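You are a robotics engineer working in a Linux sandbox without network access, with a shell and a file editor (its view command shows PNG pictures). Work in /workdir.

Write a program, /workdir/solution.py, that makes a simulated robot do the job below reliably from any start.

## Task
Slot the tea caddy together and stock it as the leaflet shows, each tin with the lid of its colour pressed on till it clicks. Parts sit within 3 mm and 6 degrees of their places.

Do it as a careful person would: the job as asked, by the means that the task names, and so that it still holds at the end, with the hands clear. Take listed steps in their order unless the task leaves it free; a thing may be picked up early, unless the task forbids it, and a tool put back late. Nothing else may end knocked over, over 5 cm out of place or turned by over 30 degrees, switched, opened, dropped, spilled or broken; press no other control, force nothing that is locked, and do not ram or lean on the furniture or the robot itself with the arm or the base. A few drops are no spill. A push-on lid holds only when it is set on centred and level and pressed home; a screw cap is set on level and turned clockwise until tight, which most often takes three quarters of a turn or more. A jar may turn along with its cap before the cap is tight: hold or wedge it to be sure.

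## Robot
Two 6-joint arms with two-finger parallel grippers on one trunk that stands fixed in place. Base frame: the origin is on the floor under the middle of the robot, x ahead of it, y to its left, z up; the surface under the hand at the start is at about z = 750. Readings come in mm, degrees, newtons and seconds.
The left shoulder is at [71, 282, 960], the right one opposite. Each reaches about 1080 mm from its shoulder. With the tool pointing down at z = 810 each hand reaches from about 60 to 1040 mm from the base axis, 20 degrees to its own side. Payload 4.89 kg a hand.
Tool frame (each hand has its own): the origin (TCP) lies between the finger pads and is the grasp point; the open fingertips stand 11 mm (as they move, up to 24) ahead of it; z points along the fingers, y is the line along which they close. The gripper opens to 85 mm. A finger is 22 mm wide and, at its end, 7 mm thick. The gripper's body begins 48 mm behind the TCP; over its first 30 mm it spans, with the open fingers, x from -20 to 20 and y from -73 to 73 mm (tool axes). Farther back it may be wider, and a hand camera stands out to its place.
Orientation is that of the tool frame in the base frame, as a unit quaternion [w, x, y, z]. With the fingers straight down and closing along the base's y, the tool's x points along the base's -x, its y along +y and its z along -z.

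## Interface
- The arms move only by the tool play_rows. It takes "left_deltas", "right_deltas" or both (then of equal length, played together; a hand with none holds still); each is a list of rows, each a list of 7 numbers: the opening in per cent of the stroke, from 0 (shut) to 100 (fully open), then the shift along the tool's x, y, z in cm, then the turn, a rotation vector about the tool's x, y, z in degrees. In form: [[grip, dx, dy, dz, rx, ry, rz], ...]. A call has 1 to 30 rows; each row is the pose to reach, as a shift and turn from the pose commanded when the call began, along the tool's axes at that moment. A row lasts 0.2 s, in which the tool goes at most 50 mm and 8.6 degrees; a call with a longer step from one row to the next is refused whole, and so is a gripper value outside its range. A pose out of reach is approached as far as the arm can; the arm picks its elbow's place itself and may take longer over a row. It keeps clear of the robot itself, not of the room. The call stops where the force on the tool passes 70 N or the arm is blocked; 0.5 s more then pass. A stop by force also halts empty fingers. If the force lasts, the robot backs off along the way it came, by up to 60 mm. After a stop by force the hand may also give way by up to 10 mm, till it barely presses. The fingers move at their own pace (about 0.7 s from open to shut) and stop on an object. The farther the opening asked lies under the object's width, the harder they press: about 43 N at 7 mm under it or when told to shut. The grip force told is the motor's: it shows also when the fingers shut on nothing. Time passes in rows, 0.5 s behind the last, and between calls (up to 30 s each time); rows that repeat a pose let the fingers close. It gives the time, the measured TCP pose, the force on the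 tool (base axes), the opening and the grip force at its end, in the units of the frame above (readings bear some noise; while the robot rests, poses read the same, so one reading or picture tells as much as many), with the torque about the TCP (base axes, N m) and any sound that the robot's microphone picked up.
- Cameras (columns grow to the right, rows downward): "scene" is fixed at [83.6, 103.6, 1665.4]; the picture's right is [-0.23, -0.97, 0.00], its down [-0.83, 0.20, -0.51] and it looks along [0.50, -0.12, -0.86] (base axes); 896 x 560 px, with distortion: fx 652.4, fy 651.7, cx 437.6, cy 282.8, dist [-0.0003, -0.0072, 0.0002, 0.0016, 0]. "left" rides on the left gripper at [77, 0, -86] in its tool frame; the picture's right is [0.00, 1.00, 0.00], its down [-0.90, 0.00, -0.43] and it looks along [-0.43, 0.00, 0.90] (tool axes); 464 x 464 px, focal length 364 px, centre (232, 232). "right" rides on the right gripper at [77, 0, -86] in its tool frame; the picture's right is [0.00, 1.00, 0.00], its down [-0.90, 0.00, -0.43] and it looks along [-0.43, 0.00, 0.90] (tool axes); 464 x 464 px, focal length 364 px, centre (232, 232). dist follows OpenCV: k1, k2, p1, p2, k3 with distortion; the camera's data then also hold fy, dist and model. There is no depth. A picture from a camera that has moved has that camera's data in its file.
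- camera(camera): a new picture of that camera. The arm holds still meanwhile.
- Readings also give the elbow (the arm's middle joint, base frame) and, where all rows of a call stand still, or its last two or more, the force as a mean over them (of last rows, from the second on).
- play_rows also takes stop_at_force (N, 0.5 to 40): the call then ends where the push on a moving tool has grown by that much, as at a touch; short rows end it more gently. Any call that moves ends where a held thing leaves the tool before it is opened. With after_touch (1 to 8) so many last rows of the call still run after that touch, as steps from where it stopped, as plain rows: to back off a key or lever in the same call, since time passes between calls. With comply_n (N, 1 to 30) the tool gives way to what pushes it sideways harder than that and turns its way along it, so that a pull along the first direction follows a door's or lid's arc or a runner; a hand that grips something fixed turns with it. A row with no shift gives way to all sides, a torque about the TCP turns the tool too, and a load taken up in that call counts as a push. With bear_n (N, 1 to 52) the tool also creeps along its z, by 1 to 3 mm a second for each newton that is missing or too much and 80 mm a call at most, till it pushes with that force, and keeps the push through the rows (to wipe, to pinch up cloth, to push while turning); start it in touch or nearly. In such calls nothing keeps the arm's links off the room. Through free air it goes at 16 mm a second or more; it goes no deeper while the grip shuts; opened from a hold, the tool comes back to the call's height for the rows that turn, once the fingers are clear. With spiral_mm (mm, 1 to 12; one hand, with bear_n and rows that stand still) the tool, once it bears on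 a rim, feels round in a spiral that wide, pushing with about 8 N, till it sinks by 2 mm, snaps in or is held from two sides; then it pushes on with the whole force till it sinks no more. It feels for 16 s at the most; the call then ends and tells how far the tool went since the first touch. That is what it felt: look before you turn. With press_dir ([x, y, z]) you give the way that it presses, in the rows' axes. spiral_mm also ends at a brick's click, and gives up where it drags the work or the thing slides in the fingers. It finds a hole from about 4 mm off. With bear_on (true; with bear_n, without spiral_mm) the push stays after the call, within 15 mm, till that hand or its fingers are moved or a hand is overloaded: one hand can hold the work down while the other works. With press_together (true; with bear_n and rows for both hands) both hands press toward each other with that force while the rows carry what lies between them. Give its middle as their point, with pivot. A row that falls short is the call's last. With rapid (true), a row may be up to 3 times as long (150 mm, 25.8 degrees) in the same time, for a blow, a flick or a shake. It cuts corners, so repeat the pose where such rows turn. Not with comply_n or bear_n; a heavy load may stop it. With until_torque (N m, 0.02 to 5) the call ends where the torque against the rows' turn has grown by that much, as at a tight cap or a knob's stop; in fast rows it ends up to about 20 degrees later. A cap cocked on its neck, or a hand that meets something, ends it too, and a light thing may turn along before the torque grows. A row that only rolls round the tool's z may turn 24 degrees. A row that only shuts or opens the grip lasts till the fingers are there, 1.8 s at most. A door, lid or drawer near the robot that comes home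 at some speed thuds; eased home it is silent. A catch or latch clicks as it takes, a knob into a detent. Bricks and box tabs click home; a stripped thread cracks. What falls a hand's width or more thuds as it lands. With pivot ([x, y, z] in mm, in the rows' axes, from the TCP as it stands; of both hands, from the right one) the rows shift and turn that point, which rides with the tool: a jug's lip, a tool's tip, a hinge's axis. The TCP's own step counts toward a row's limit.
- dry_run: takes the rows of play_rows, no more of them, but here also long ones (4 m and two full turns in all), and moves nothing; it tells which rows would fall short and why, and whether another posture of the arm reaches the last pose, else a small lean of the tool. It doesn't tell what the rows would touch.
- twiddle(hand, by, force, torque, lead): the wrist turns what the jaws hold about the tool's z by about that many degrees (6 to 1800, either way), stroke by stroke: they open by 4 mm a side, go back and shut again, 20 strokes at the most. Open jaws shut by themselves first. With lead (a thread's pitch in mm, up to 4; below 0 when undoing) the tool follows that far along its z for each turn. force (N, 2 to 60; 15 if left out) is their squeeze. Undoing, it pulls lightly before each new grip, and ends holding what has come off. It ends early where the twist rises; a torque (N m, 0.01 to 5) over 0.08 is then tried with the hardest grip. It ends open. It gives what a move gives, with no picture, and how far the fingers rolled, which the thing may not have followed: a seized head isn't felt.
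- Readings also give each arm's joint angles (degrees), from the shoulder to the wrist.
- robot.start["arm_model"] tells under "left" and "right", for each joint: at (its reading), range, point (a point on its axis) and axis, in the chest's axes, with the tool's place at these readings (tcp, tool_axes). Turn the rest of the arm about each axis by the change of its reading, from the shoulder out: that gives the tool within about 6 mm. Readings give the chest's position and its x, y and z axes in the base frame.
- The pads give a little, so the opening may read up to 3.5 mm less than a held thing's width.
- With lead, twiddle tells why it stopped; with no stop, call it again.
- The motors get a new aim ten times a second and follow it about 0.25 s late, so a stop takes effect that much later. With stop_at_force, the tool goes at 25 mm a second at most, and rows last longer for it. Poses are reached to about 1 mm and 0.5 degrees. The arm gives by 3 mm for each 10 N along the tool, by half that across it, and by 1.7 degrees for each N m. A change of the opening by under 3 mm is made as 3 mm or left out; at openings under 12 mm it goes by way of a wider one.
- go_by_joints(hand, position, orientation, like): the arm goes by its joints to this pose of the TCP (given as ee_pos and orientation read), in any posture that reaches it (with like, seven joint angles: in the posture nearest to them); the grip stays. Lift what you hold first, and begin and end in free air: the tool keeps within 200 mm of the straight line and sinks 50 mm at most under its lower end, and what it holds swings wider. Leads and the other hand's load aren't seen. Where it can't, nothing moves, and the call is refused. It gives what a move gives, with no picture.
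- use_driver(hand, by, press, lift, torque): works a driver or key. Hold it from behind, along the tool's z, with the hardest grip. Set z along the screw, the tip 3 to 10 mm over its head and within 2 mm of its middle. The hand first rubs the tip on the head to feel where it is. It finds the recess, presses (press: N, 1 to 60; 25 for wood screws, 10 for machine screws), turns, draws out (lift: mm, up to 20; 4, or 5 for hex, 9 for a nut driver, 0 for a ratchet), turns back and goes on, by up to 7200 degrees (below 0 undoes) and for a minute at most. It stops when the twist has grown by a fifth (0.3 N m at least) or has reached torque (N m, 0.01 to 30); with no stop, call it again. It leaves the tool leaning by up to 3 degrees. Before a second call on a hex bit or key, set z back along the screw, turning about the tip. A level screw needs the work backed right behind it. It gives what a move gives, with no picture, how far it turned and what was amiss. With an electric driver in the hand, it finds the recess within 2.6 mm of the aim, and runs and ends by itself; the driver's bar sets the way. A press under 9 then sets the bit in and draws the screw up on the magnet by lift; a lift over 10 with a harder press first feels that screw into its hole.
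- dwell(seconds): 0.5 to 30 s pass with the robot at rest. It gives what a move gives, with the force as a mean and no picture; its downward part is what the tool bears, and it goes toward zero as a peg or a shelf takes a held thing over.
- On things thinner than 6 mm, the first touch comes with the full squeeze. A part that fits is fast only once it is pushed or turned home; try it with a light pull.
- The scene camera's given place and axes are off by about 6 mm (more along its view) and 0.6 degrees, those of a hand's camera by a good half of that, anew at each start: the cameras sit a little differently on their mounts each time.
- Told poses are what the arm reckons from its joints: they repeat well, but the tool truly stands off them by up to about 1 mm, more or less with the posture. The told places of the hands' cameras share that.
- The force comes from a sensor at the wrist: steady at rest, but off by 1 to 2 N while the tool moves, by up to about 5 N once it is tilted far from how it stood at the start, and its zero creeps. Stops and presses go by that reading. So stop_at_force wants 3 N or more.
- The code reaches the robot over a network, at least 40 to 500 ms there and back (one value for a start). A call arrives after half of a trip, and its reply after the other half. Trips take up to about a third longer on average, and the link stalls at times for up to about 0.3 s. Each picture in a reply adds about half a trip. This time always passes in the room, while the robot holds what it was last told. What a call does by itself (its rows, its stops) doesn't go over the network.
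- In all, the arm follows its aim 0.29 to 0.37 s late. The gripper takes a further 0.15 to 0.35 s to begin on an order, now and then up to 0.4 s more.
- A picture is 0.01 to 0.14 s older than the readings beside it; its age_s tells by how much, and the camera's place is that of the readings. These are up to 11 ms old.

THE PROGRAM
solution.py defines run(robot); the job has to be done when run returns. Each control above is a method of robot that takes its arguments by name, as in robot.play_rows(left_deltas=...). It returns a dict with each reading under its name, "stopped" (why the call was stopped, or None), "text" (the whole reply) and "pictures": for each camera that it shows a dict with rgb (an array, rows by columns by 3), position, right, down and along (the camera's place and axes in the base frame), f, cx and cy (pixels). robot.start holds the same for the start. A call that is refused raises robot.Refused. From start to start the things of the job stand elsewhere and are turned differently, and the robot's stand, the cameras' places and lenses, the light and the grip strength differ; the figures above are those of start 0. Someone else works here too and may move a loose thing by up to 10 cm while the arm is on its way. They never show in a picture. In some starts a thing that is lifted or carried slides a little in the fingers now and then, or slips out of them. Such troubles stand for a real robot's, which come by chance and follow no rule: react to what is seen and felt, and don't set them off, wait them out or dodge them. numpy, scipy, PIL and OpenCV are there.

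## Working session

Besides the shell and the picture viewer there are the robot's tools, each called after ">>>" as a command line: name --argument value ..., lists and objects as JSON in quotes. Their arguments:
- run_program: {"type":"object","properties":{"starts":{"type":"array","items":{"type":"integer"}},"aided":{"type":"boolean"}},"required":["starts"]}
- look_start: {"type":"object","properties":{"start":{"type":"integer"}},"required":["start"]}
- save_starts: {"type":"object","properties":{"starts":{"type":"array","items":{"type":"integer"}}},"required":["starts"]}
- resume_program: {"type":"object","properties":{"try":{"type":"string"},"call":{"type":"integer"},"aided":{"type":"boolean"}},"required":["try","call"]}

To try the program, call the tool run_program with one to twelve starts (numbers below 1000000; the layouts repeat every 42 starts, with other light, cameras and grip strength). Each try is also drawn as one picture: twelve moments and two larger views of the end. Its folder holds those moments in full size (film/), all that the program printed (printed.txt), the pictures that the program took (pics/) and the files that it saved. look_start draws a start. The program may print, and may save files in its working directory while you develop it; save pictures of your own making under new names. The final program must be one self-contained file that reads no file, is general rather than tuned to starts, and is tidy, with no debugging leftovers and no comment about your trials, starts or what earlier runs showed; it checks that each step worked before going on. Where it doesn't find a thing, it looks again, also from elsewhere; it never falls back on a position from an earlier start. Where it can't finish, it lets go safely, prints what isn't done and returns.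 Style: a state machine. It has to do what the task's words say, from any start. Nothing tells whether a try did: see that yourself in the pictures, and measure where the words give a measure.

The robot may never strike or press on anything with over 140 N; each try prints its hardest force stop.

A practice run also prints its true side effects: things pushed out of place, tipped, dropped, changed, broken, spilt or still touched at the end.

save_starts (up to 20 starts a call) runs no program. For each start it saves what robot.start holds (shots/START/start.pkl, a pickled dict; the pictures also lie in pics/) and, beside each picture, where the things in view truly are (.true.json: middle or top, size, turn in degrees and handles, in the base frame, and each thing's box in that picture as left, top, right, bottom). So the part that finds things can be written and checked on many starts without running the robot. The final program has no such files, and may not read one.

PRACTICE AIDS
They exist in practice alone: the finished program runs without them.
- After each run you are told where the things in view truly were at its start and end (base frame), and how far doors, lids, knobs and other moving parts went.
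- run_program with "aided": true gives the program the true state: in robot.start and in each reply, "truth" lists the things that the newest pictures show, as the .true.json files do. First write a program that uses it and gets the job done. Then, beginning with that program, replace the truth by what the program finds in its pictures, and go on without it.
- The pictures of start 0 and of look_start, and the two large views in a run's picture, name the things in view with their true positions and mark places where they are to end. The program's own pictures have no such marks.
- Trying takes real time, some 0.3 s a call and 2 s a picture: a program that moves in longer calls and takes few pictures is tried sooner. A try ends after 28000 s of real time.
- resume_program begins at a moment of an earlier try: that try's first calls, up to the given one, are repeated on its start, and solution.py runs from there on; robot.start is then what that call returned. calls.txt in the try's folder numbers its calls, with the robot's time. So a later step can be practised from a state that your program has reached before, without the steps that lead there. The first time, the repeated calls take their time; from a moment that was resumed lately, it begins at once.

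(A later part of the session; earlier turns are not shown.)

```bash
cd /workdir && sed -n 420,560p src/z_job.py; cat src/h_cell.py
```

```text
            return False
        arm.feel(tipped(1.3, 4.5, 3), force=8, step=1.5)
        return not arm.feel(tipped(1.3, 4, 1.5), tipped(1.3, 3, 0), force=8, step=1.5)

    def release(self):
        arm, thing = self.arm, self.thing
        if self.final and self.step.tin is not None:
            self.step.clicked |= arm.heard_click()
        thing.T = shifted(self.destination, ((arm.tool @ thing.in_hand) - self.destination)[:3, 3] * (1, 1, 0))
        thing.in_hand, arm.load = None, None
        arm.set_grip(jaws(thing.width, RELEASE_PLAY))
        arm.move(shifted(arm.aim, headroom(thing, thing.T) * Z), step=20)
        return self.check

    def check(self):
        """Looks at what has been set down; a step is done only when its part is seen to sit in its place."""
        cell, thing, step = self.cell, self.thing, self.step
        if not self.final:
            return self.next_step if thing is step.thing or self.bear_out(thing) else self.lose(thing)
        views, step.checked = [], True
        for _ in range(2):
            views.append(cell.inspect(self.arm, thing, views))
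            if cell.has_moved(self.arm, cell.base, views):
                views = [cell.inspect(self.arm, thing)]
            T, merit = self.measure(step, views)
            if merit > SURE and step.sits(T) and np.hypot(*step.error(T)[:2]) < PLAIN_LEEWAY:
                break
        if merit < SEEN:
            return self.lose(thing)
        thing.T, thing.seen = step.goal if thing.shape in RACK_WALLS and step.sits(T) else T, True
        if step.clicked:
            step.tin.T = shifted(step.tin.T, (T - step.tin.T)[:3, 3] * (1, 1, 0))
        if step.wants_pressing():
            return self.press
        step.done = step.sits(T) and not step.unpressed
        if step.done:
            cell.left.barred, cell.right.barred = [], []
        else:
            self.trouble, step.leeway = f"the {thing.name} does not sit in its place", min(step.leeway + 0.3, MOST_LEEWAY)
        return self.next_step

    def measure(self, step, views):
        """The pose of a part in the caddy and its merit: right down in its seat, unless another pose fits clearly better."""
        home = self.cell.fit_level(step.thing, step.aim, views, KINDS[step.thing.shape].play)
        free = self.cell.fit(step.thing, views)
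        return free if free[1] > home[1] + 0.1 else home

    def press(self):
        """Presses a part home with the shut fingertips. A lid that stays silent under a second press has clicked before."""
        cell, arm, thing, step = self.cell, self.arm, self.thing, self.step
        step.presses += 1
        planner, top = Planner(cell, thing), 2 * thing.shape.solids[0].half[2]
        level = pose(thing.T[:3, 3], step.goal[:3, :3])
        for grasp in from_above(0, (top,), LEANS):
            cost, T = planner.place(arm, inv(grasp.tool), 0, [level], arm.aim)
            if cost < np.inf:
                tool = T @ grasp.tool
                self.reach(shifted(tool, 40 * Z), 0)
                arm.heard.clear()
                arm.move(shifted(tool, 10 * Z), step=20)
                arm.feel(shifted(tool, -25 * Z), force=30 + 3 * step.presses, step=1.5)
                step.clicked |= step.tin is not None and (arm.heard_click() or step.presses > 1)
                arm.move(shifted(tool, 50 * Z), step=20)
                break
        return self.check

    # Setbacks and the end

    def recover(self):
        """After a setback: sees what the hand still holds, backs off, and takes the step up again."""
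        cell, arm, thing = self.cell, self.arm, self.arm.load
        arm.play([arm.aim] * 3)
        if thing is not None and arm.opening > 2:
            thing.width = arm.opening
            arm.feel(shifted(arm.aim, max(TABLE_Z + 110 - (arm.aim @ thing.in_hand)[2, 3], 5) * Z), force=25, step=4.5)
            self.misses += 1
            return self.replan if self.misses < 3 else self.put_back
        if thing is not None:
            thing.T, thing.in_hand, arm.load = arm.tool @ thing.in_hand, None, None
        if arm.aim[2, 3] < TABLE_Z + 140:
            arm.feel(arm.aim @ pose(-50 * Z), force=25, step=4.5)
        if thing is None:
            return self.find_caddy if not self.steps else self.find_stock if cell.unexplored else self.next_step
        below = [T for T in (self.destination, self.origin) if np.linalg.norm((T - thing.T)[:2, 3]) < 15]
        if not below:
            return self.lose(thing)
        thing.T = below[0]
        return self.sight

    def review(self):
        """Looks the stocked caddy over once more; a part that seems amiss is checked again."""
        cell, views = self.cell, []
        for x, y, toward in ((0, -45, (0, 0.45, -1)), (0, 20, (0.2, 0, -1))):
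            views.append(cell.look(cell.left, apply(cell.base.T, (x, y, 70)), 270, toward=cell.base.T[:3, :3] @ toward,
                                   without=cell.parts))
        if cell.has_moved(cell.left, cell.base, views):
            raise Trouble("the base has been moved")
        for step in self.steps:
            if step.thing.shape in (CLIP, LID, POT) and step.tries < MOST_TRIES:
                (T, merit), step.leeway = self.measure(step, views), MOST_LEEWAY
                if merit < SEEN or not step.sits(T):
                    step.done, step.tries = False, step.tries + 4
                    self.step, self.thing, self.arm, self.final = step, step.thing, cell.left, True
                    return self.check
        return self.finish

    def finish(self):
        """Lets go of what is still held, takes the hands clear and says what is not done."""
        cell = self.cell
        for arm in cell.arms:
            try:
                if arm.load is not None:
                    arm.load.T, arm.load.in_hand, arm.load = None, None, None
                    arm.feel(lifted(arm.aim, TABLE_Z), force=6, step=4.5)
                    arm.set_grip(arm.opening + 2 * JAW_PLAY)
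                    arm.move(shifted(arm.aim, 120 * Z), step=20)
                if cell.table.T is not None and not arm.parked:
                    cell.park(arm)
            except (Trouble, cell.robot.Refused) as trouble:
                print(f"The {arm.hand} hand could not be taken clear: {trouble}.")
        undone = [step.thing.name for step in self.steps if not step.done]
        if undone or not self.steps:
            print(f"Not done: {', '.join(undone) or 'the whole job'} ({self.trouble}).")
        else:
            print("The caddy is put together and stocked.")


def run(robot):
    job = Job(robot)
    state = job.find_caddy
    for _ in range(MOST_STATES):
        if state == job.finish:
            break
        state = job.advance(state)
    job.finish()

# ---------------------------------------------------------------- the robot among its things

SLIDING = (5, 5, 8)


def upright(T):
    return T[2, 2] > 0.8


class Thing:
    """A part or a fixture: what it is, where it was last seen and, while it is held, how it sits in the hand."""

    def __init__(self, name, shape, T=None, colour=None):
        self.name, self.shape, self.T, self.colour = name, shape, T, colour
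        self.in_hand, self.width, self.lost_at, self.seen = None, None, None, True

    @property
    def solids(self):
        return [] if self.T is None else self.shape.at(self.T)

    @property
    def middle(self):
        return self.solids[0].T[:3, 3]

    def lies_under(self, point):
        return self.solids[0].distance(point * (1, 1, 0) + self.middle[2] * Z) < 0.1


class Cell:
    """Both arms and all that is known of the room round them."""

    def __init__(self, robot):
        self.robot, self.readings = robot, dict(robot.start)
        self.arms = [Arm(robot, hand, self.readings) for hand in HANDS]
        self.left, self.right = self.arms
        self.table = Thing("table", TABLE)
        self.base = Thing("base", BASE)
        self.tray = Thing("tray", TRAY)
        self.rack = Thing("rack", RACK)
        self.leaflet = Thing("leaflet", LEAFLET)
        self.parts = []
        self.unexplored = [box((260, -1500, 0), (1800, 1500, TABLE_Z + 220))]

    def things(self, without=()):
        everything = [self.table, self.base, self.tray, self.rack, self.leaflet] + self.parts
        return [t for t in everything if t.T is not None and t.in_hand is None and t not in without]

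    def hiders(self, without=()):
        return [solid for thing in self.things((self.table, *without)) for solid in thing.solids]

    def other(self, arm):
        return self.right if arm is self.left else self.left

    def room(self, without=()):
        """All that stands still and must not be touched."""
        wall = [] if self.table.T is None else [ROOM_WALL.moved(self.table.T)]
        return ROBOT_BODY + wall + self.unexplored + [solid for thing in self.things(without) for solid in thing.solids]

    def go(self, arm, goal, grip=None):
        """Takes a free way to goal, parking the other arm first, and elsewhere if it is still in the way."""
        other, room = self.other(arm), self.room()

        def way_past(T):
            return arm.route(goal, room + other.solids(T)) if arm.keeps_off(goal, other.solids(T), -ARM_MARGIN / 2) else None

        if self.table.T is not None and not other.parked:
            self.park(other)
        way = way_past(other.aim)
        if way is None and self.table.T is not None and arm.route(goal, room):
            self.park(other, lambda T: arm.keeps_off(goal, other.solids(T), 20) and way_past(T))
            way = way_past(other.aim)
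        if way is None:
            raise NoWay(f"the {arm.hand} arm finds no free way")
        arm.parked = False
        arm.move(*way, grip=grip)

    def park(self, arm, suits=lambda T: True):
        """Draws an arm back to its own side."""
        room = self.room()
        for goal in arm.perches():
            way = arm.keeps_off(goal, room, 15) and suits(goal) and arm.route(goal, room + self.other(arm).solids())
            if way:
                arm.move(*way)
                break
        arm.parked = True

    def vantages(self, arm, target, distance, without=(), leans=(-25, -10, 5, 20, 35), unlike=(), spread=30.0,
                 toward=None, size=15.0):
        """Tool poses, the handiest first, from which the hand's camera has the target in clear sight.

        The line of sight differs by about spread from those of the views in unlike and is near the direction toward."""
        mount = nudged(CAMERA_MOUNT, arm.mount)
        poses, costs = [], []
        for yaw, lean, scale, aside in itertools.product(range(0, 360, 15), leans, (1.0, 1.25), (0, 14)):
            axes = hand_down(yaw, lean)
            sight = axes @ turn(Y * aside) @ mount[:3, 2]
            T = pose(target - sight * distance * scale - axes @ mount[:3, 3], axes)
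            gap, angle = apart(arm.aim, T)
            cost = gap / 200 + angle / 45 + 8 * (scale - 1) + aside / 20 + abs(lean) / 60
            cost += sum(max(0, spread - angle_between(sight, target - view.eye)) / 3 for view in unlike)
            costs.append(cost + (0 if toward is None else angle_between(sight, toward) / 3))
            poses.append(T)
        poses, costs = np.array(poses), np.array(costs)
        other, hiders = self.other(arm), self.hiders(without)
        room = self.room() + (other.solids() if other.parked else [] if self.table.T is None else other.solids(next(other.perches())))
        spare = arm.arm_clearance(poses, room)
        marks = target + size * np.array([X, -X, Y, -Y, 0 * Z])
        for i in np.flatnonzero(spare > 0):
            eye = apply(poses[i], mount[:3, 3])
            costs[i] += 12 * np.any([solid.hides(eye, marks) for solid in hiders] + [marks[:, 0] > np.inf], 0).mean()
        for i in costs.argsort():
            if spare[i] > 0 and arm.keeps_off(poses[i], room):
                yield poses[i]

    def look(self, arm, target, distance, **options):
        """A view of the target from this hand's camera."""
        for T in itertools.islice(self.vantages(arm, np.asarray(target, float), distance, **options), 12):
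            try:
                self.go(arm, T)
                in_the_way = distance > 350 and arm.load is None and arm.opening < 50
                if in_the_way and arm.hand_clearance(T, hand_points(STROKE), self.room())[0] > 15:
                    arm.set_grip(STROKE)
                return arm.picture()
            except NoWay:
                continue
        raise NoWay(f"the {arm.hand} hand finds no place to look from")

    def calibrate(self, arm):
        """Fits the camera's mount, and the base's pose with it, to views of the base from several sides."""
        views = []
        for bearing, slant, x, y in ((0, 0, 90, 0), (0, 0, -90, 0), (-90, 30, 60, 0), (0, 30, 0, 60), (90, 30, -60, 0),
                                     (180, 30, 0, -60)):
            toward = self.base.T[:3, :3] @ turn(Z * bearing) @ turn(-Y * slant) @ -Z
            views.append(self.look(arm, apply(self.base.T, (x, y, BASE_TOP)), 300, without=[self.base], toward=toward,
                                   leans=(-25, 5)))
        first = arm is self.left
        slack, hiders, fits = (8, 8, 3, 0.1, 0.1, 3) if first else (2, 2, 1.5, 0.1, 0.1, 0.2), self.hiders([self.base]), []
        for depth in (0, -6, 6):
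            arm.mount = np.r_[0, 0, depth, 0, 0, 0.0]
            T, outline_support = refine(BASE, self.base.T, views, slack, hiders, (12, 8, 5, 3, 2, 1.5), arm)
            _, support = refine(GROOVED_BASE, T, views, np.zeros(6), hiders, (1.5,))
            fits.append((T, (support + outline_support) / 2, arm.mount))
        T, support, arm.mount = max(fits, key=merit_of)
        gap, angle = apart(T, self.base.T)
        if support < 0.55 or not first and (gap > 5 or angle > 0.8):
            arm.mount = np.zeros(6)
            raise Trouble(f"the {arm.hand} camera does not bear out the base")
        if first:
            self.base.T = T
        else:
            shift = self.base.T[:3, 3] - T[:3, 3]
            arm.shift, arm.aim = arm.shift + shift, shifted(arm.aim, shift)
        arm.calibrated = True
        return views

    def balance(self, arm, views):
        """Notes what tint the tray's grey has for this hand's camera."""
        x, y = np.meshgrid(np.arange(-122, 123, 5.0), np.arange(-112, 138, 5.0))
        points, hiders = apply(self.tray.T, np.stack([x, y, TRAY_TOP + 0 * x], -1).reshape(-1, 3)), self.hiders([self.tray])
        tints = np.vstack([lookup(view.tint, view.project(points[view.sees(points, hiders)])) for view in views])
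        if len(tints) < 100:
            raise Trouble(f"the {arm.hand} camera does not show the tray")
        spread = np.abs(tints - np.median(tints, 0)).max(1)
        arm.grey = np.median(tints[spread <= np.percentile(spread, 70)], 0)

    def platforms(self):
        return [thing.solids[0] for thing in (self.tray, self.base, self.rack)]

    def woodwork(self):
        return [solid for thing in self.things() if thing is self.base or thing.shape in RACK_WALLS for solid in thing.solids]

    def riders(self, carrier):
        """The parts that stand on or in the base or the rack."""
        return [part for part in self.things() if part in self.parts and carrier.lies_under(part.middle)]

    def walled(self, carrier):
        """The shape of the base or the rack together with the walls that stand in it, and all that may hide them."""
        walls = [part for part in self.riders(carrier) if part.shape in RACK_WALLS and part.seen and upright(part.T)]
        parts = [(carrier.shape, np.eye(4))] + [(wall.shape, inv(carrier.T) @ wall.T) for wall in walls]
        return joined(parts, 4), self.hiders([carrier] + walls)

    def shift(self, carrier, T):
        """Notes a new pose of the base or the rack; what stands on it goes along."""
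        for part in self.riders(carrier):
            part.T = T @ inv(carrier.T) @ part.T
        carrier.T = T

    def follow(self, carrier, views):
        """Notes just where the views show the base or the rack. Returns False if they show that it is not there."""
        shape, hiders = self.walled(carrier)
        if sum(len(shape.edges(carrier.T, view, hiders)[0]) for view in views) < 40:
            return True
        slack = (1, 1, 0, 0, 0, 0.4)
        T, support = refine(shape, carrier.T, views, slack, hiders, (4, 2.5, 1.5))
        pushed = sweep(shape, carrier.T, views, hiders, x=(7.5, 1.25), y=(7.5, 1.25), rz=(1, 0.5))
        pushed, better = refine(shape, pushed, views, slack, hiders, (2.5, 1.5))
        if better > support + 0.08:
            T, support = pushed, better
        if support > SURE:
            self.shift(carrier, T)
        return support > 0.55

    def relocate(self, arm, carrier):
        """Finds the base or the rack again after it has been moved."""
        shape, hiders = self.walled(carrier)
        if carrier is self.base and len(shape.solids) == 1:
            shape = GROOVED_BASE
        known, views = self.unexplored, []
        self.unexplored = known + [drum(260, 0, 130).moved(carrier.T)]
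        try:
            for _ in range(3):
                views.append(self.look(arm, carrier.middle, 440, without=[carrier], unlike=views, spread=20, toward=-Z))
        finally:
            self.unexplored = known
        coarse = sweep(shape, carrier.T, views[:2], hiders, x=(114, 6), y=(114, 6), rz=(30, 2.5))
        fine = sweep(shape, coarse, views, hiders, x=(6, 1.5), y=(6, 1.5), rz=(2.4, 0.6))
        T, support = max((refine(shape, start, views, (5, 5, 0, 0, 0, 2), hiders, (4, 3, 2, 1.5))
                          for start in (carrier.T, coarse, fine)), key=merit_of)
        if support < SEEN:
            raise Lost(f"the {carrier.name} is not to be found")
        self.shift(carrier, T)

    def has_moved(self, arm, carrier, views):
        """Keeps up with the base or the rack. Returns whether it had to be found in a new place."""
        before = carrier.T
        if self.follow(carrier, views):
            return False
        self.relocate(arm, carrier)
        return max(apart(before, carrier.T)) > 2

    def fit_from(self, thing, T, views, play=None):
        return fit_loose(thing.shape, thing.colour, T, views, self.hiders([thing]), play, expected=thing.T is not None)

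    def fit(self, thing, views):
        """The pose of a thing near where it is thought to be, and how well the views bear it out."""
        found = self.fit_from(thing, thing.T, views)
        if found[1] < CLEAR:
            T = sweep(thing.shape, thing.T, views, self.hiders([thing]), x=(6, 1.5), y=(6, 1.5), z=(4.5, 1.5))
            found = max(found, self.fit_from(thing, T, views), key=merit_of)
        return self.grounded(thing, *found, views)

    def fit_level(self, thing, T, views, play=SLIDING):
        """Like fit, for a thing that has the height and the tilt of T and so much play round it."""
        found = self.fit_from(thing, T, views, play)
        if found[1] < CLEAR:
            T = sweep(thing.shape, T, views, self.hiders([thing]), flat(T[:3, 3], heading(T[:3, 0])),
                      x=(1.5 * play[0], 1.5), y=(1.5 * play[1], 1.5))
            found = max(found, self.fit_from(thing, T, views, play), key=merit_of)
        return found

    def grounded(self, thing, T, merit, views):
        """The pose and merit of a loose thing, made to rest flat on the table or the tray if the views allow that."""
        up = T[:3, np.abs(T[2, :3]).argmax()]
        up = unit(Z - T[2, 2] * T[:3, 2]) if thing.shape.solids[0].cylinder and abs(T[2, 2]) < 0.5 else up * np.sign(up[2])
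        level = pose(T[:3, 3], turn(unit(np.cross(up, Z)) * angle_between(up, Z)) @ T[:3, :3])
        rest = resting(thing.shape, level, self.platforms())[0]
        slotted = thing.shape in RACK_WALLS and upright(T)
        if slotted or apart(rest, level)[1] > 0.1 or abs(rest[2, 3] - level[2, 3]) > 5 or up[2] < 0.98:
            return T, merit
        found = self.fit_from(thing, rest, views, SLIDING)
        return found if found[1] > merit - 0.08 else (T, merit)

    def fit_held(self, thing, view):
        """How the thing sits in the fingers now, as it may have slid in them, mostly downward; None if that is not seen."""
        view.held, start, pads = [], view.tool @ thing.in_hand, view.tool @ pose(12 * Z)
        slack = (1.5, 1, 1.5, 1, 1.5, 0.3)
        T, support = refine(thing.shape, start, [view], slack, reaches=(5, 3, 2), about=pads)
        if support < 0.8:
            slid = sweep(thing.shape, start, [view], about=pads, x=(14, 1), z=(14, 1), ry=(20, 2))
            slid, better = refine(thing.shape, slid, [view], slack, reaches=(4, 3, 2), about=pads)
            x, y, z = apply(slid @ inv(start), pads[:3, 3]) - pads[:3, 3]
            astray = np.linalg.norm((x, y, max(z, 0)))
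            if better > support + 0.12 + 0.07 * max(astray - 3, 0):
                T, support = slid, better
        view.held = thing.shape.at(T)
        slide = inv(pads) @ T @ inv(start) @ pads
        step = np.r_[slide[:3, 3], turn_of(slide)] * (1, 0, 1, 0, 1, 0)
        return inv(view.tool) @ stepped(start, step, pads) if support > SEEN else None

    def find(self, thing, views):
        """The likeliest pose of a part whose place is not known, and its merit."""
        wall, hiders = thing.shape in RACK_WALLS, self.hiders([self.tray])
        found = self.find_slotted(thing, views) if wall else self.find_standing(thing, views)
        if found[1] < CLEAR and thing.lost_at is not None and thing.shape is not CLIP:
            found = max(found, find_fallen(thing.shape, thing.colour, thing.lost_at, views, self.table.T, self.platforms(),
                                           hiders, self.woodwork() * wall), key=merit_of)
        if found[0] is None:
            return found
        return self.grounded(thing, *found, nearest_views(views, found[0][:3, 3] + 20 * Z, 5, hiders))

    def find_standing(self, thing, views):
        def search(*searched):
            return find_loose(thing.shape, thing.colour, views, self.table.T, self.platforms(), self.tray.solids[1:],
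                              self.hiders(searched))

        found = search(self.tray)
        if found[1] < SEEN and thing.lost_at is not None:
            T, merit = search(self.tray, self.base, self.rack)
            found = (T, merit) if merit > SURE else found
        return found

    def find_slotted(self, wall, views):
        slots = [self.rack.T @ rack_slot(i) for i in range(len(RACK_WALLS))]
        slots += [self.base.T @ place for shape, place in WALL_PLACES if shape is wall.shape]
        found = [(None, 0.0)]
        for slot in slots:
            if nearest(slot[:3, 3] + 20 * Z, self.woodwork()) > 8:
                T = sweep(wall.shape, slot, views, self.hiders(), x=(40, 2), rx=(8, 2))
                found.append(fit_apart(wall.shape, wall.colour, T, views, self.hiders(), self.woodwork()))
        return max(found, key=merit_of)

    def amiss(self, parts, views):
        """Those of the parts whose places the views show without them."""
        def missing(part):
            hiders, skin = self.hiders([part]), apply(part.T, part.shape.skin)
            showing = [view for view in views if view.sees(skin, hiders).mean() > 0.6]
            return showing and colour_share(part.shape, part.T, part.colour, showing, hiders, True) < 0.2

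        return [part for part in parts if missing(part)]

    def inspect(self, arm, thing, unlike=()):
        """A close and slanted view of a thing: of a flat one from the side of a face, of a lying one from an end."""
        solid = thing.solids[0]
        across = solid.T[:3, 1] if upright(solid.T) else solid.T[:3, 2]
        eye = unlike[-1].eye if unlike else arm.shoulder
        across = across * np.sign(across @ (thing.middle - eye)) * (-1 if unlike else 1)
        if not solid.cylinder and upright(solid.T):
            toward = 0.5 * across - Z
        else:
            toward = 0.9 * across - Z if abs(solid.T[2, 2]) < 0.8 else None
        for scale in (1.0, 1.5):
            try:
                return self.look(arm, thing.middle + 0.5 * solid.half[2] * Z, scale * (190 + solid.half.max()), without=[thing],
                                 toward=toward, unlike=unlike, size=0.6 * min(solid.half[0], 25))
            except NoWay:
                continue
        raise NoWay(f"the {thing.name} cannot be looked at")
```

```bash
cd /workdir && cat src/e_parts.py; cat dev/L.py; cat dev/hook.py
```

```text
# ---------------------------------------------------------------- the parts
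# Each shape's origin is the middle of its underside. The caddy's x runs from left to right, its y to the back.

TABLE_Z = 750.0
TABLE_WIDTH = 695.0
BASE_TOP, GROOVE_FLOOR, PITCH = 20.0, 10.0, 68.0
WALL_TOP = BASE_TOP + 44.0
NOTCH_DEPTH = 22.0
TRAY_TOP, FIN_TOP = 6.0, 26.5
RACK_FLOOR, RACK_PITCH = 8.0, 34.0
TIN_HEIGHT, POT_HEIGHT, LID_HEIGHT, CLIP_HEIGHT = 74.0, 70.0, 14.0, 21.0
CLIP_DEPTH, LID_SEAT = 17.4, 65.7
TEA_COLOURS, POT_COLOURS = ("green", "red", "yellow"), ("white", "brown", "blue")


def outline(x0, y0, x1, y1, z):
    corners = [(x0, y0, z), (x1, y0, z), (x1, y1, z), (x0, y1, z)]
    return list(zip(corners, corners[1:] + corners[:1]))


def box_lines(x0, y0, z0, x1, y1, z1):
    return (outline(x0, y0, x1, y1, z0) + outline(x0, y0, x1, y1, z1)
            + [((x, y, z0), (x, y, z1)) for x in (x0, x1) for y in (y0, y1)])


def wall_shape(length, height, notches, from_top):
    """A 5 mm board along x with notches in its upper or lower edge."""
    cut, back = (height, 0.0) if from_top else (0.0, height)
    floor = height - NOTCH_DEPTH if from_top else NOTCH_DEPTH
    lead = cut + 1.5 * np.sign(floor - cut)
    ends = [-length / 2] + [x + side * 2.8 for x in notches for side in (-1, 1)] + [length / 2]
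    detail, lines = [box((ends[0], -2.5, back), (ends[-1], 2.5, floor))], []
    for x0, x1 in zip(ends[::2], ends[1::2]):
        detail.append(box((x0, -2.5, back), (x1, 2.5, lead)))
        detail.append(box((x0 + 1.5 * (x0 > ends[0]), -2.5, back), (x1 - 1.5 * (x1 < ends[-1]), 2.5, cut)))
        lines += [((x0 + 1, y, cut), (x1 - 1, y, cut)) for y in (-2.5, 2.5)]
    for y in (-2.5, 2.5):
        lines += [((ends[0], y, back), (ends[-1], y, back))] + [((x, y, 0), (x, y, height)) for x in (ends[0], ends[-1])]
        lines += [((x, y, floor), (x, y, lead)) for x in ends[1:-1]] + [((x - 2.2, y, floor), (x + 2.2, y, floor)) for x in notches]
    lines += [((x, -2.2, z), (x, 2.2, z)) for x in (ends[0], ends[-1]) for z in (0, height)]
    lines += [((x, -2.2, z), (x, 2.2, z)) for x in ends[1:-1] for z in (floor, lead)]
    return Shape([box((ends[0], -2.5, 0), (ends[-1], 2.5, height))], lines, detail=detail)


def joined(parts, spacing):
    """One shape made of (shape, pose) pairs."""
    return Shape([solid for shape, T in parts for solid in shape.at(T)],
                 [apply(T, line) for shape, T in parts for line in shape.lines
                  if np.linalg.norm(np.subtract(*line)) > 30], spacing=spacing,
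                 detail=[solid.moved(T) for shape, T in parts for solid in shape.detail])


GROOVES = PITCH * np.array([-1.5, -0.5, 0.5, 1.5])
BASE = Shape([box((-123, -90, 0), (123, 90, BASE_TOP))], outline(-123, -90, 123, 90, BASE_TOP))
GROOVED_BASE = Shape(BASE.solids, BASE.lines + [((x + s, -78, BASE_TOP), (x + s, 78, BASE_TOP)) for x in GROOVES for s in (-3, 3)])
SHORT_WALL = wall_shape(160, 54, (-PITCH, 0, PITCH), True)
LONG_WALL = wall_shape(228, 44, GROOVES, False)
TALL_WALL = wall_shape(228, 105, GROOVES, False)
WALL_NAMES = {SHORT_WALL: "short wall", LONG_WALL: "long wall", TALL_WALL: "tall wall"}
WALL_PLACES = ([(SHORT_WALL, flat((x, 0, GROOVE_FLOOR), 90)) for x in GROOVES]
               + [(shape, flat((0, y, BASE_TOP))) for shape, y in zip((LONG_WALL, LONG_WALL, TALL_WALL), (-PITCH, 0, PITCH))])
TIN = Shape([drum(26, 0, 64), drum(24, 60, TIN_HEIGHT)], rims=[(26, 0), (24.3, 73.1), (22.65, 73.7)], sides=[(26.25, 2, 60)],
            spacing=3, detail=[drum(26, 0, 62), drum(24.2, 60, 72.9), drum(22.65, 60, 73.7)])
POT = Shape([drum(25, 0, POT_HEIGHT), drum(22, 60, 88)], rims=[(25, 0), (25.1, POT_HEIGHT), (22.8, POT_HEIGHT)],
            sides=[(25.15, 2, 68)], spacing=3, detail=[drum(25, 0, POT_HEIGHT), drum(20.5, 60, 86)])
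LID = Shape([drum(27.3, 0, LID_HEIGHT)], rims=[(27.3, 0), (27.2, LID_HEIGHT - 0.2)], sides=[(27.3, 1, 13)], spacing=3)
# The radii and heights at which a pot and a lid show their open ends, toward where and up to what angle.
MARKS = {POT: ((6, 14), (76, 80, 84), Z, 100), LID: ((22.5, 23.5), (0,), -Z, 62)}
CLIP = Shape([box((-20, -5.5, 0), (20, 5.5, CLIP_HEIGHT))], box_lines(-20, -5.5, 0, 20, 5.5, CLIP_HEIGHT), spacing=2)

TABLE = Shape([box((0, 0, -40), (TABLE_WIDTH, 1200, 0))],
              [((0, 0, 0), (TABLE_WIDTH, 0, 0))] + [((x, 0, 0), (x, 700, 0)) for x in (0, TABLE_WIDTH)], spacing=10)
ROOM_WALL = box((TABLE_WIDTH, -2000, -750), (TABLE_WIDTH + 400, 2500, 1500))
TRAY = Shape([box((-130, -145, 0), (130, 145, TRAY_TOP))] + [box((x - 20, -124, 0), (x + 20, -119.4, FIN_TOP)) for x in (-80, 4, 88)],
             outline(-130, -145, 130, 145, TRAY_TOP), spacing=8)
RACK = Shape([box((-126, -60, 0), (126, 60, 22))], outline(-126, -60, 126, 60, 22), spacing=8)
RACK_WALLS = [TALL_WALL, LONG_WALL, LONG_WALL] + [SHORT_WALL] * 4
SHEET = pose((0, 0, 8.5), turn(X * 59.7))
LEAFLET = Shape([box((-210, 0, -4), (210, 299, 0)).moved(SHEET), box((-210, 0, 0), (210, 170, 4)),
                 box((-210, 100, 0), (210, 170, 170))],
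                [apply(SHEET, line) for line in outline(-210, 0, 210, 299, 0)], spacing=8)
LEAFLET.detail = []
PLAN_MIDDLE, PLAN_PITCH, PLAN_TINS, PLAN_POTS, PLAN_CLIPS = 100.6, 25.6, 58.0, 32.5, 19.3
ROBOT_BODY = [box((-110, -520, 0), (150, 520, 800)), drum(45, 800, 1500).moved(pose((-40, 0, 0))),
              drum(70, 790, 900).moved(pose((60, 420, 0))), drum(70, 790, 900).moved(pose((60, -420, 0)))]

# The middles of the areas in which the fixtures are searched for, along the table's axes.
BASE_ON_TABLE, RACK_ON_TABLE = flat((185, 160, 0)), flat((199, 390, 0))
TRAY_ON_TABLE, LEAFLET_ON_TABLE = flat((485, 185, 0)), flat((320, 550, 0))
STOCK_AREA, LEAFLET_AREA = box((0, 0, 0), (TABLE_WIDTH, 1200, 120)), box((0, 490, 0), (TABLE_WIDTH - 130, 1200, 275))


def rack_slot(index):
    return flat(((index - 3) * RACK_PITCH, 0, RACK_FLOOR), 90)


FULL_RACK = joined([(shape, rack_slot(i)) for i, shape in enumerate(RACK_WALLS)], 8)
ON_TABLE = (8, 8, 1.0, 0, 0, 3)

import glob,pickle,json,sys,types,time
src=''.join(open(f).read() for f in sorted(glob.glob('/workdir/src/[a-z]_*.py')))
open('/tmp/allsrc.py','w').write(src)
exec(compile(src,'/tmp/allsrc.py','exec'))
from grid import grid
from PIL import Image
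np.set_printoptions(suppress=True,precision=2,linewidth=170)
U=np.array([.7071,-.7071,0]);V=np.array([.7071,.7071,0])
def rundir(n): return glob.glob(f'/workdir/runs/{int(n):03d}_*')[0]
def fake(hand='left'): return types.SimpleNamespace(mount=np.zeros(6),calibrated=False,tool=None,opening=85,hand=hand,load=None)
def gam(im,g=.65): return (255*(im/255.)**g).astype(np.uint8)
def overlay(view,items,zoom=1,size=None,centre=None,hiders=(),col=(0,255,255)):
    im=cv2.resize(gam(view.rgb),None,fx=zoom,fy=zoom,interpolation=cv2.INTER_CUBIC)
    for shape,T in items:
        p,w=shape.edges(T,view,hiders)
        for u in view.project(apply(T,p)):
            x,y=((u+.5)*zoom-.5).round().astype(int)
            im[max(y,0):y+1+(zoom>1.9),max(x,0):x+1+(zoom>1.9)]=col
    if size:
        c=(view.project(items[0][1][:3,3] if centre is None else centre)*zoom).astype(int)
        im=cv2.getRectSubPix(im,(size,size),(float(c[0]),float(c[1])))
    return im
def ruled(view,o,ex,ey,w,h,s,step=5):
    a,b=np.meshgrid((np.arange(w)-w/2)*s,(np.arange(h)-h/2)*s)
    uv=view.project(np.asarray(o,float)+a[...,None]*ex+b[...,None]*ey).astype(np.float32)
    im=gam(cv2.remap(view.rgb,uv,None,cv2.INTER_CUBIC))
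    for k in range(-600,601,step):
        x=int(round(w/2+k/s));y=int(round(h/2+k/s))
        cv2.line(im,(x,h-8),(x,h),(255,255,0),1);cv2.putText(im,str(k),(x-8,h-12),0,.3,(255,255,0))
        cv2.line(im,(0,y),(8,y),(255,255,0),1);cv2.putText(im,str(k),(10,y+3),0,.3,(255,255,0))
        for j in range(-600,601,step): cv2.circle(im,(x,int(round(h/2+j/s))),0,(0,255,255),1)
    return im
def shot(s):
    d=pickle.load(open(f'/workdir/shots/{s}/start.pkl','rb'))
    t=json.load(open(f'/workdir/shots/{s}/pics/000_scene.true.json'))['things']
    vs={'scene':View(d['pictures']['scene'])}
    for h in HANDS:
        a=fake(h);w,x,y,z=d[h+'_orientation'];a.tool=pose(d[h+'_ee_pos'],Rotation.from_quat([x,y,z,w]).as_matrix());vs[h]=View(d['pictures'][h],a)
    return d,t,vs
class Mock:
    Refused=RuntimeError
    def __init__(self,s):
        self.start=pickle.load(open(f'/workdir/shots/{s}/start.pkl','rb'));self.r={k:v for k,v in self.start.items() if k!='pictures'};self.calls=0
        self.T={h:pose(self.r[h+'_ee_pos'],Rotation.from_quat(np.roll(self.r[h+'_orientation'],-1)).as_matrix()) for h in HANDS}
    def play_rows(self,left_deltas=None,right_deltas=None,**o):
        h='left' if left_deltas else 'right';rows=left_deltas or right_deltas;r=np.array(rows[-1]);self.calls+=1
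        self.T[h]=nudged(self.T[h],np.r_[r[1:4]*10,r[4:]]);self.r['clock']+=.2*len(rows)+.8
        self.r[h+'_ee_pos']=self.T[h][:3,3];self.r[h+'_orientation']=np.roll(Rotation.from_matrix(self.T[h][:3,:3]).as_quat(),1);self.r[h+'_opening']=r[0]*.85
        return dict(self.r,stopped=None,text='')
    def camera(self,camera):
        p=dict(self.start['pictures'][camera])
        if camera!='scene':
            C=self.T[camera]@CAMERA_MOUNT;p.update(position=C[:3,3],right=C[:3,0],down=C[:3,1],along=C[:3,2])
        return dict(pictures={camera:p})
def load(run,s):
    d=pickle.load(open(f'/workdir/runs/{int(run):03d}_start{s}/log.pkl','rb'));a=fake();a.mount=d['mount'];a.calibrated=True;vs=[]
    for rgb,told,focal,centre,op in d['views']:
        a.opening=op;v=View(dict(rgb=rgb,position=told[:3,3],right=told[:3,0],down=told[:3,1],along=told[:3,2],f=focal[0],cx=centre[0]+.5,cy=centre[1]+.5),a);vs.append(v)
    d['truth']=json.load(open(f'/workdir/shots/{s%42}/pics/000_scene.true.json'))['things']
    return d,a,vs
def state(run,s,name):
    import io
    f=name if '/' in name else glob.glob(f'/workdir/runs/{int(run):03d}_start{s}/state_{name}*')[0]
    SH={k:v for k,v in globals().items() if isinstance(v,Shape)}
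    class Ld(pickle.Unpickler):
        def persistent_load(self,k): return None if k=='robot' else SH.get(k) or globals()[k]
    j=Ld(open(f,'rb')).load()[0]
    for p in j.cell.parts: p.__dict__.setdefault('lost_at',None);p.__dict__.setdefault('seen',True)
    for a in j.cell.arms:
        a.__dict__.setdefault('barred',[]);a.__dict__.setdefault('grey',None)
        if isinstance(a.grey,float): a.grey=np.float32([1+1.5*a.grey,1,1-1.5*a.grey])
        a.barred=[b for b in a.barred if len(b)==25]
    for p in j.steps: p.__dict__.setdefault('leeway',1.7)
    for v in j.views: v.__dict__.setdefault('held',[])
    return j
def pic(run,s,n,cell):
    f=sorted(glob.glob(f'/workdir/runs/{int(run):03d}_start{s}/pics/*.png'));f=[x for x in f if not x.split('/')[-1].startswith('000')][n]
    j=json.load(open(f[:-4]+'.json'));j['rgb']=np.array(Image.open(f));a=cell.left if 'left' in f else cell.right
    j['position']=np.array(j['position'])+a.shift
    return View(j,a)
def picn(run,s,n,cell):
    f=glob.glob(f'/workdir/runs/{int(run):03d}_start{s}/pics/{n:03d}_*.png')[0]
    j=json.load(open(f[:-4]+'.json'));j['rgb']=np.array(Image.open(f));a=cell.left if 'left' in f else cell.right
    j['position']=np.array(j['position'])+a.shift
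    return View(j,a)
def calls(run,s,lo=0,hi=9999):
    return [(int(x.split('/')[-1][:3]),x.split('/')[-1][4]) for x in sorted(glob.glob(f'/workdir/runs/{int(run):03d}_start{s}/pics/*.png')) if lo<=int(x.split('/')[-1][:3])<=hi]
def sheet(ims,cols=3,f='/workdir/dev/o.png'):
    ims=list(ims)
    while len(ims)%cols: ims.append(ims[0]*0)
    Image.fromarray(np.vstack([np.hstack(ims[i:i+cols]) for i in range(0,len(ims),cols)])).save(f)
def snaps(view,shape,T,hid,zoom=3,size=700,centre=None,reach=2.5):
    im=cv2.resize(gam(view.rgb),None,fx=zoom,fy=zoom,interpolation=cv2.INTER_CUBIC)
    p,w=shape.edges(T,view,hid);uv,n=project_edges(view,T,p,w);o,wt=view.snap(uv,n,reach)
    for u,k,d,q in zip(uv,n,o,wt):
        a=tuple(((u+.5)*zoom-.5).round().astype(int));b=tuple(((u+k*d+.5)*zoom-.5).round().astype(int))
        col=(255,0,255) if q<=.15 else (0,255,0) if abs(d)<.9 else (255,0,0)
        cv2.line(im,a,b,col,1);cv2.circle(im,a,1,col,-1)
    c=view.project(T[:3,3] if centre is None else centre)*zoom
    return cv2.getRectSubPix(im,(size,size),(float(c[0]),float(c[1])))
def nth(run,s,n,cell):
    f=sorted((x for x in glob.glob(f'/workdir/runs/{int(run):03d}_start{s}/pics/*.png') if not x.split('/')[-1].startswith('000')),key=lambda x:int(x.split('/')[-1].split('_')[0]))[n-1]
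    j=json.load(open(f[:-4]+'.json'));j['rgb']=np.array(Image.open(f));a=cell.left if 'left' in f else cell.right
    j['position']=np.array(j['position'])+a.shift
    v=View(j,a);v.held=[];v.tool=v.told@inv(CAMERA_MOUNT);return v

# ======== development only
import pickle, time, traceback, os, io
SHAPES = {k: v for k, v in globals().items() if isinstance(v, Shape)}
CLASSES = {c.__name__: c for c in (Job, Step, Cell, Thing, Arm, View, Solid, Grasp, Plan, Trouble, NoWay)}
View.__getstate__ = lambda self: {k: v for k, v in self.__dict__.items() if k != 'clear'}
class Saver(pickle.Pickler):
    def persistent_id(self, o):
        if isinstance(o, Shape): return next(k for k, v in SHAPES.items() if v is o)
        if isinstance(o, type) and CLASSES.get(o.__name__) is o: return o.__name__
        if o is ROBOT: return 'robot'
class Loader(pickle.Unpickler):
    def persistent_load(self, k): return ROBOT if k == 'robot' else SHAPES.get(k) or CLASSES[k]
LOG = []
def log(*a): LOG.append(' '.join(str(x) for x in a))
def r1(v): return np.round(np.asarray(v, float), 1).tolist()
class Counter:
    def __init__(self, robot): self.robot, self.start, self.Refused, self.n, self.pics = robot, robot.start, robot.Refused, 0, 0
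    def __getattr__(self, name):
        def call(**kw):
            self.n += 1; self.pics += name == 'camera'
            r = getattr(self.robot, name)(**kw)
            if r.get('stopped') and "row's line" not in r['stopped'] or 'spiral_mm' in kw: log('   STOP', self.n, r['stopped'], [l[:150] for l in r['text'].split('\n') if 'spiral' in l or 'felt' in l])
            if name != 'camera': open('trace.txt', 'a').write(f"#{self.n} {name} {[(k, v) for k, v in kw.items() if 'deltas' not in k]}\n" + '\n'.join(l for l in r.get('text', '').split('\n') if not re.match(r'(left|right)_(joint|elbow|orient|moment)|chest', l)) + '\n')
            for h in re.findall(r"heard: (.*)", r.get('text', '')): log('   heard', self.n, h)
            return r
        return call
def spy(cls, name, show):
    f = getattr(cls, name)
    def g(*a, **k):
        pre = show(*a, **k); r = f(*a, **k); m = pre(r)
        if m: log('  ', name, *m)
        return r
    setattr(cls, name, g)
def _fit(c, t, vs):
    return lambda r: (t.name, len(vs), round(r[1], 2), r1(apart(r[0], t.T)))
spy(Cell, 'fit_level', lambda c, t, T, vs, play=None: lambda r: (len(vs), round(r[1], 2), r1(apart(r[0], T))))
spy(Cell, 'balance', lambda c, a, vs: lambda r: (a.hand, np.round(a.grey, 3)))
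def _follow(c, t, vs):
    T = t.T
    return lambda r: (not r or apart(T, t.T)[0] > .8) and (t.name, r, r1(apart(T, t.T)))
def _held(c, t, v):
    def f(r):
        if r is None: return ('NONE',)
        p = pose(12 * Z); D = inv(p) @ r @ inv(t.in_hand) @ p
        return r1([D[0, 3], D[2, 3], turn_of(D)[1]]),
    return f
spy(Cell, 'fit', _fit); spy(Cell, 'follow', _follow); spy(Cell, 'fit_held', _held)
spy(Cell, 'find', lambda c, t, vs: lambda r: (t.name, len(vs), round(r[1], 2), r[0] is not None and (r1(apply(inv(c.table.T), r[0][:3, 3])), round(angle_between(r[0][:3, 2], Z)))))
spy(Cell, 'amiss', lambda c, ps, vs: lambda r: [p.name for p in r])
spy(Cell, 'relocate', lambda c, a, t: (lambda T: lambda r: (t.name, r1(apart(T, t.T))))(t.T))
spy(Cell, 'calibrate', lambda c, a: lambda r: (a.hand, r1(a.mount), r1(a.shift)))
spy(Arm, 'feel', lambda a, *g, force, step: lambda r: (r or force > 8) and (force, r, r1(a.tool[2, 3] - (JOB.destination @ inv(a.load.in_hand) if a.load else g[-1])[2, 3]), r1(a.force)))
_sc = slot_contrast
def slot_contrast(*a):
    r = _sc(*a); log('   slot', r and round(r, 3)); return r
_bs = busyness
def busyness(*a):
    r = _bs(*a); log('   busy', r and round(r, 1)); return r
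RESUME = None
STOP_AT = None
SAVE_AT = ('sight', 'choose', 'carry', 'check', 'recover', 'find_stock', 'review', 'finish')
def _guard(f):
    def g(self, state):
        def h():
            try: return state()
            except ValueError: log(traceback.format_exc()[-700:]); print('VALUEERROR'); raise
        return f(self, h)
    return g
Job.advance = _guard(Job.advance)
def run(robot):
    global ROBOT, JOB
    ROBOT = Counter(robot); odd = []
    if RESUME:
        job, name, ROBOT.n = Loader(open(RESUME, 'rb')).load(); state = getattr(job, name)
        for p in job.cell.parts: p.__dict__.setdefault('lost_at', None)
        if 'PATCH' in globals(): state = PATCH(job) or state
    else:
        job = Job(ROBOT); state = job.find_caddy
    JOB = job
    try:
        for _ in range(MOST_STATES):
            if not state: break
            name = state.__name__
            job.cell.readings.pop('pictures', None)
            if name in SAVE_AT or name == STOP_AT:
                if not isinstance(job.trouble, (str, type(None))): job.trouble = str(job.trouble)
                Saver(open(f'state_{ROBOT.n:03d}_{name}.pkl', 'wb')).dump((job, name, ROBOT.n))
            if name == STOP_AT: break
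            if name in ('sight', 'survey', 'recover', 'press', 'slide', 'shove', 'replan', 'put_back', 'review', 'finish', 'find_caddy'):
                log(name, job.thing and job.thing.name, f'call {ROBOT.n} pic {ROBOT.pics} t {job.cell.readings["clock"]:.0f}', job.trouble if name in ('recover', 'survey') else '')
                if name not in ('sight', 'slide', 'review', 'finish') and ROBOT.n > 25: odd.append(f'{name}@{ROBOT.n}')
            if 'BEFORE' in globals(): state = BEFORE(job, name) or state
            state = job.advance(state)
            if name == 'choose' and job.plan: log('   plan', job.plan.arm.hand, 'final' if job.final else 'STOPOVER', round(job.plan.cost, 1), 'lean', round(angle_between((job.thing.T @ job.plan.grasp.tool)[:3, 2], -Z)), 'open', job.plan.opening)
            if name == 'check' and job.final and job.thing.T is not None: log('   error', r1(job.step.error(job.thing.T)), job.step.done)
            open('log.txt', 'w').write('\n'.join(LOG) + '\n')
    except Exception:
        print(traceback.format_exc()[-900:])
    print(ROBOT.n, 'calls', *odd[:14])
```

```bash
cd /workdir && grep -n -A14 "red tin" runs/038_start178/log.txt | sed -n 1,140p; grep -n -B2 -A12 "white name clip" runs/038_start179/log.txt | sed -n 1,140p
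```

```text
9:   find red tin 16 0.93 ([531.7, 455.1, 0.0], 0)
10-   find yellow tin 16 0.92 ([619.1, 34.4, 4.9], 10)
11-   find white pot 16 0.96 ([566.5, 252.3, 6.0], 0)
12-   find brown pot 16 0.91 ([477.6, 337.2, 6.2], 13)
13-   find blue pot 16 0.91 ([652.2, 204.4, -0.0], 0)
14-   find white name clip 16 0.73 ([600.7, 448.5, -0.0], 0)
15-   find brown name clip 16 0.79 ([372.4, 392.3, -0.0], 0)
16-   find blue name clip 16 0.87 ([651.8, 116.6, -0.0], 0)
17-   balance right [0.962 0.996 1.042]
18-   calibrate right [3.4, 0.1, -3.0, -0.1, 0.2, -0.2] [-2.2, 0.7, -0.4]
19-sight short wall call 49 pic 24 t 105 
20-   fit short wall 1 0.93 [0.0, 0.1]
21-   plan left final 4.6 lean 0 open 16.0
22-   fit_level 1 0.97 [0.7, 0.2]
23-   fit short wall 2 0.95 [0.9, 0.5]
--
116:sight red tin call 201 pic 59 t 461 
117:   fit red tin 1 0.91 [0.6, 0.0]
118-   plan left STOPOVER 6.8 lean 15 open 63.0
119-   fit_level 1 0.8 [0.5, 0.0]
120:   fit red tin 2 0.85 [1.8, 1.3]
121-   fit_held [0.0, 0.7, -0.1]
122-   feel 6 True 0.2 [0.6, -0.4, 0.9]
123:   fit red tin 1 0.98 [3.2, 0.3]
124-sight white name clip call 217 pic 63 t 500 
125-   fit white name clip 1 0.98 [0.2, 0.2]
126-   slot None
127-   slot 0.004
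128-   plan left final 12.5 lean 38 open 22.0
129-   fit_level 1 0.96 [0.3, 0.1]
130-   fit white name clip 2 0.95 [0.1, 0.1]
131-   fit_held [0.1, 0.6, -0.1]
132-   follow base True [0.8, 0.0]
133-   feel 6 True 0.2 [0.4, 0.0, 1.2]
134-   feel 25 True 0.0 [0.4, 0.3, 2.6]
135-   fit_level 1 1.0 [1.2, 0.0]
136-   fit white name clip 1 1.0 [0.3, 0.1]
137-   fit_level 2 0.95 [1.2, 0.1]
--
178:sight red tin call 293 pic 80 t 710 
179:   fit red tin 1 0.94 [2.9, 0.3]
180-   plan left final 5.7 lean 0 open 59.0
181-   fit_level 1 0.94 [0.2, 0.0]
182:   fit red tin 2 0.95 [0.1, 0.0]
183-   STOP 300 stopped in row 6 (left hand): the held thing left the tool; the commanded pose is now the measured one []
184:recover red tin call 300 pic 82 t 726 the red tin slipped out of the fingers
185-   heard 301 thud, thud
186:sight red tin call 301 pic 82 t 728 
187:   fit red tin 1 0.0 [1.1, 0.0]
188:survey red tin call 303 pic 83 t 730 the red tin is not to be found
189:   find red tin 3 0.0 False
190:survey red tin call 310 pic 86 t 744 the red tin is not to be found
191:   find red tin 11 0.0 False
192:survey red tin call 326 pic 94 t 775 the red tin is not to be found
193:   find red tin 22 0.0 False
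194:survey red tin call 354 pic 105 t 861 the red tin is not to be found
195:   find red tin 8 0.0 False
196:survey red tin call 370 pic 113 t 893 the red tin is not to be found
197:   find red tin 19 0.0 False
198:survey red tin call 398 pic 124 t 977 the red tin is not to be found
199:   find red tin 8 0.0 False
200:survey red tin call 414 pic 132 t 1008 the red tin is not to be found
201:   find red tin 19 0.0 False
202:survey red tin call 442 pic 143 t 1091 the red tin is not to be found
203:   find red tin 8 0.0 False
204:survey red tin call 458 pic 151 t 1123 the red tin is not to be found
205:   find red tin 19 0.0 False
206:finish red tin call 486 pic 162 t 1206 
12-   find brown pot 16 0.94 ([547.9, 450.4, 0.0], 0)
13-   find blue pot 16 0.72 ([371.9, 286.3, 6.0], 0)
14:   find white name clip 16 0.77 ([225.1, 278.8, -0.1], 0)
15-   find brown name clip 16 0.83 ([526.3, 67.7, 6.0], 0)
16-   find blue name clip 16 0.85 ([469.7, 145.8, 6.0], 0)
17-   balance right [0.955 1.025 1.02 ]
18-   calibrate right [0.1, 1.3, 2.4, -0.1, 0.2, -0.2] [0.4, 1.1, -0.2]
19-sight short wall call 49 pic 24 t 93 
20-   fit short wall 1 0.9 [0.5, 0.2]
21-   plan left final 4.6 lean 0 open 16.0
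22-   fit_level 1 0.89 [0.4, 0.1]
23-   fit short wall 2 0.92 [0.6, 0.5]
24-   fit_held [-0.2, 1.2, 0.3]
25-   feel 6 True -0.5 [0.1, 0.6, 0.8]
26-   feel 18 True -1.0 [-0.5, 0.9, 0.2]
--
115-   fit tall wall 1 0.92 [1.8, 0.4]
116-   error [0.0, 0.0, 0.0] True
117:sight white name clip call 208 pic 60 t 432 
118:   fit white name clip 1 0.99 [0.3, 0.3]
119-   slot None
120-   slot 0.023
121-   plan left final 11.1 lean 28 open 22.0
122-   fit_level 1 1.0 [0.6, 0.1]
123:   fit white name clip 2 0.97 [0.3, 0.0]
124-   fit_held [0.1, 0.1, -0.0]
125-   feel 6 True 0.2 [-0.4, 0.5, 2.0]
126-   feel 25 False -5.4 [-1.1, 0.5, 22.3]
127-   fit_level 1 1.0 [1.5, 0.0]
128:   fit white name clip 1 1.0 [1.2, 0.3]
129-   fit_level 2 0.96 [1.4, 0.0]
130:   fit white name clip 2 0.98 [0.9, 0.3]
131-   error [1.4, 0.0, 0.0] True
132-sight brown name clip call 228 pic 65 t 481 
133-   fit brown name clip 1 0.92 [0.4, 0.3]
134-   slot None
135-   slot 0.013
136-   plan left final 7.5 lean 0 open 22.0
137-   fit_level 1 0.82 [0.4, 0.4]
138-   fit brown name clip 2 0.86 [0.0, 0.3]
139-   fit_held [-0.4, 0.4, 1.1]
140-   feel 6 True -0.1 [0.2, 1.2, 0.7]
141-   feel 25 False -4.6 [-1.9, 1.6, 21.9]
142-   fit_level 1 0.77 [0.4, 0.0]
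--
337-review blue pot call 490 pic 133 t 1026 
338-   fit_level 2 0.99 [2.8, 0.1]
339:   fit white name clip 2 0.98 [1.5, 0.2]
340-   fit_level 1 0.94 [2.7, 0.1]
341:   fit white name clip 1 0.99 [1.2, 1.7]
342-   fit_level 2 0.9 [2.8, 0.0]
343:   fit white name clip 2 0.91 [1.1, 1.0]
344-   error [2.8, 0.0, 0.0] False
345:sight white name clip call 498 pic 137 t 1040 
346:   fit white name clip 1 0.95 [0.9, 1.4]
347-   slot None
348-   slot None
349:recover white name clip call 500 pic 138 t 1043 the white name clip cannot be got at
350:sight white name clip call 501 pic 138 t 1051 
351:   fit white name clip 1 1.0 [0.5, 1.1]
352-   slot None
353-   slot None
354:recover white name clip call 503 pic 139 t 1053 the white name clip cannot be got at
355:sight white name clip call 504 pic 139 t 1064 
356:   fit white name clip 1 1.0 [0.4, 1.3]
357-   slot None
358-   slot None
359:recover white name clip call 506 pic 140 t 1066 the white name clip cannot be got at
360:sight white name clip call 507 pic 140 t 1077 
361:   fit white name clip 1 0.95 [0.3, 0.7]
362-   slot None
363-   slot None
364:recover white name clip call 509 pic 141 t 1079 the white name clip cannot be got at
365:sight white name clip call 510 pic 141 t 1086 
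366:   fit white name clip 1 0.98 [0.3, 0.3]
367-   slot None
368-   slot None
369:recover white name clip call 512 pic 142 t 1088 the white name clip cannot be got at
370:sight white name clip call 513 pic 142 t 1097 
371:   fit white name clip 1 1.0 [0.3, 0.6]
372-   slot None
373-   slot None
374:recover white name clip call 515 pic 143 t 1099 the white name clip cannot be got at
375:sight white name clip call 516 pic 143 t 1108 
376:   fit white name clip 1 0.98 [0.2, 0.5]
377-   slot None
378-   slot None
379:recover white name clip call 518 pic 144 t 1110 the white name clip cannot be got at
380:sight white name clip call 519 pic 144 t 1117 
381:   fit white name clip 1 1.0 [0.3, 0.4]
382-   slot None
383-   slot None
384:finish white name clip call 521 pic 145 t 1119 
```

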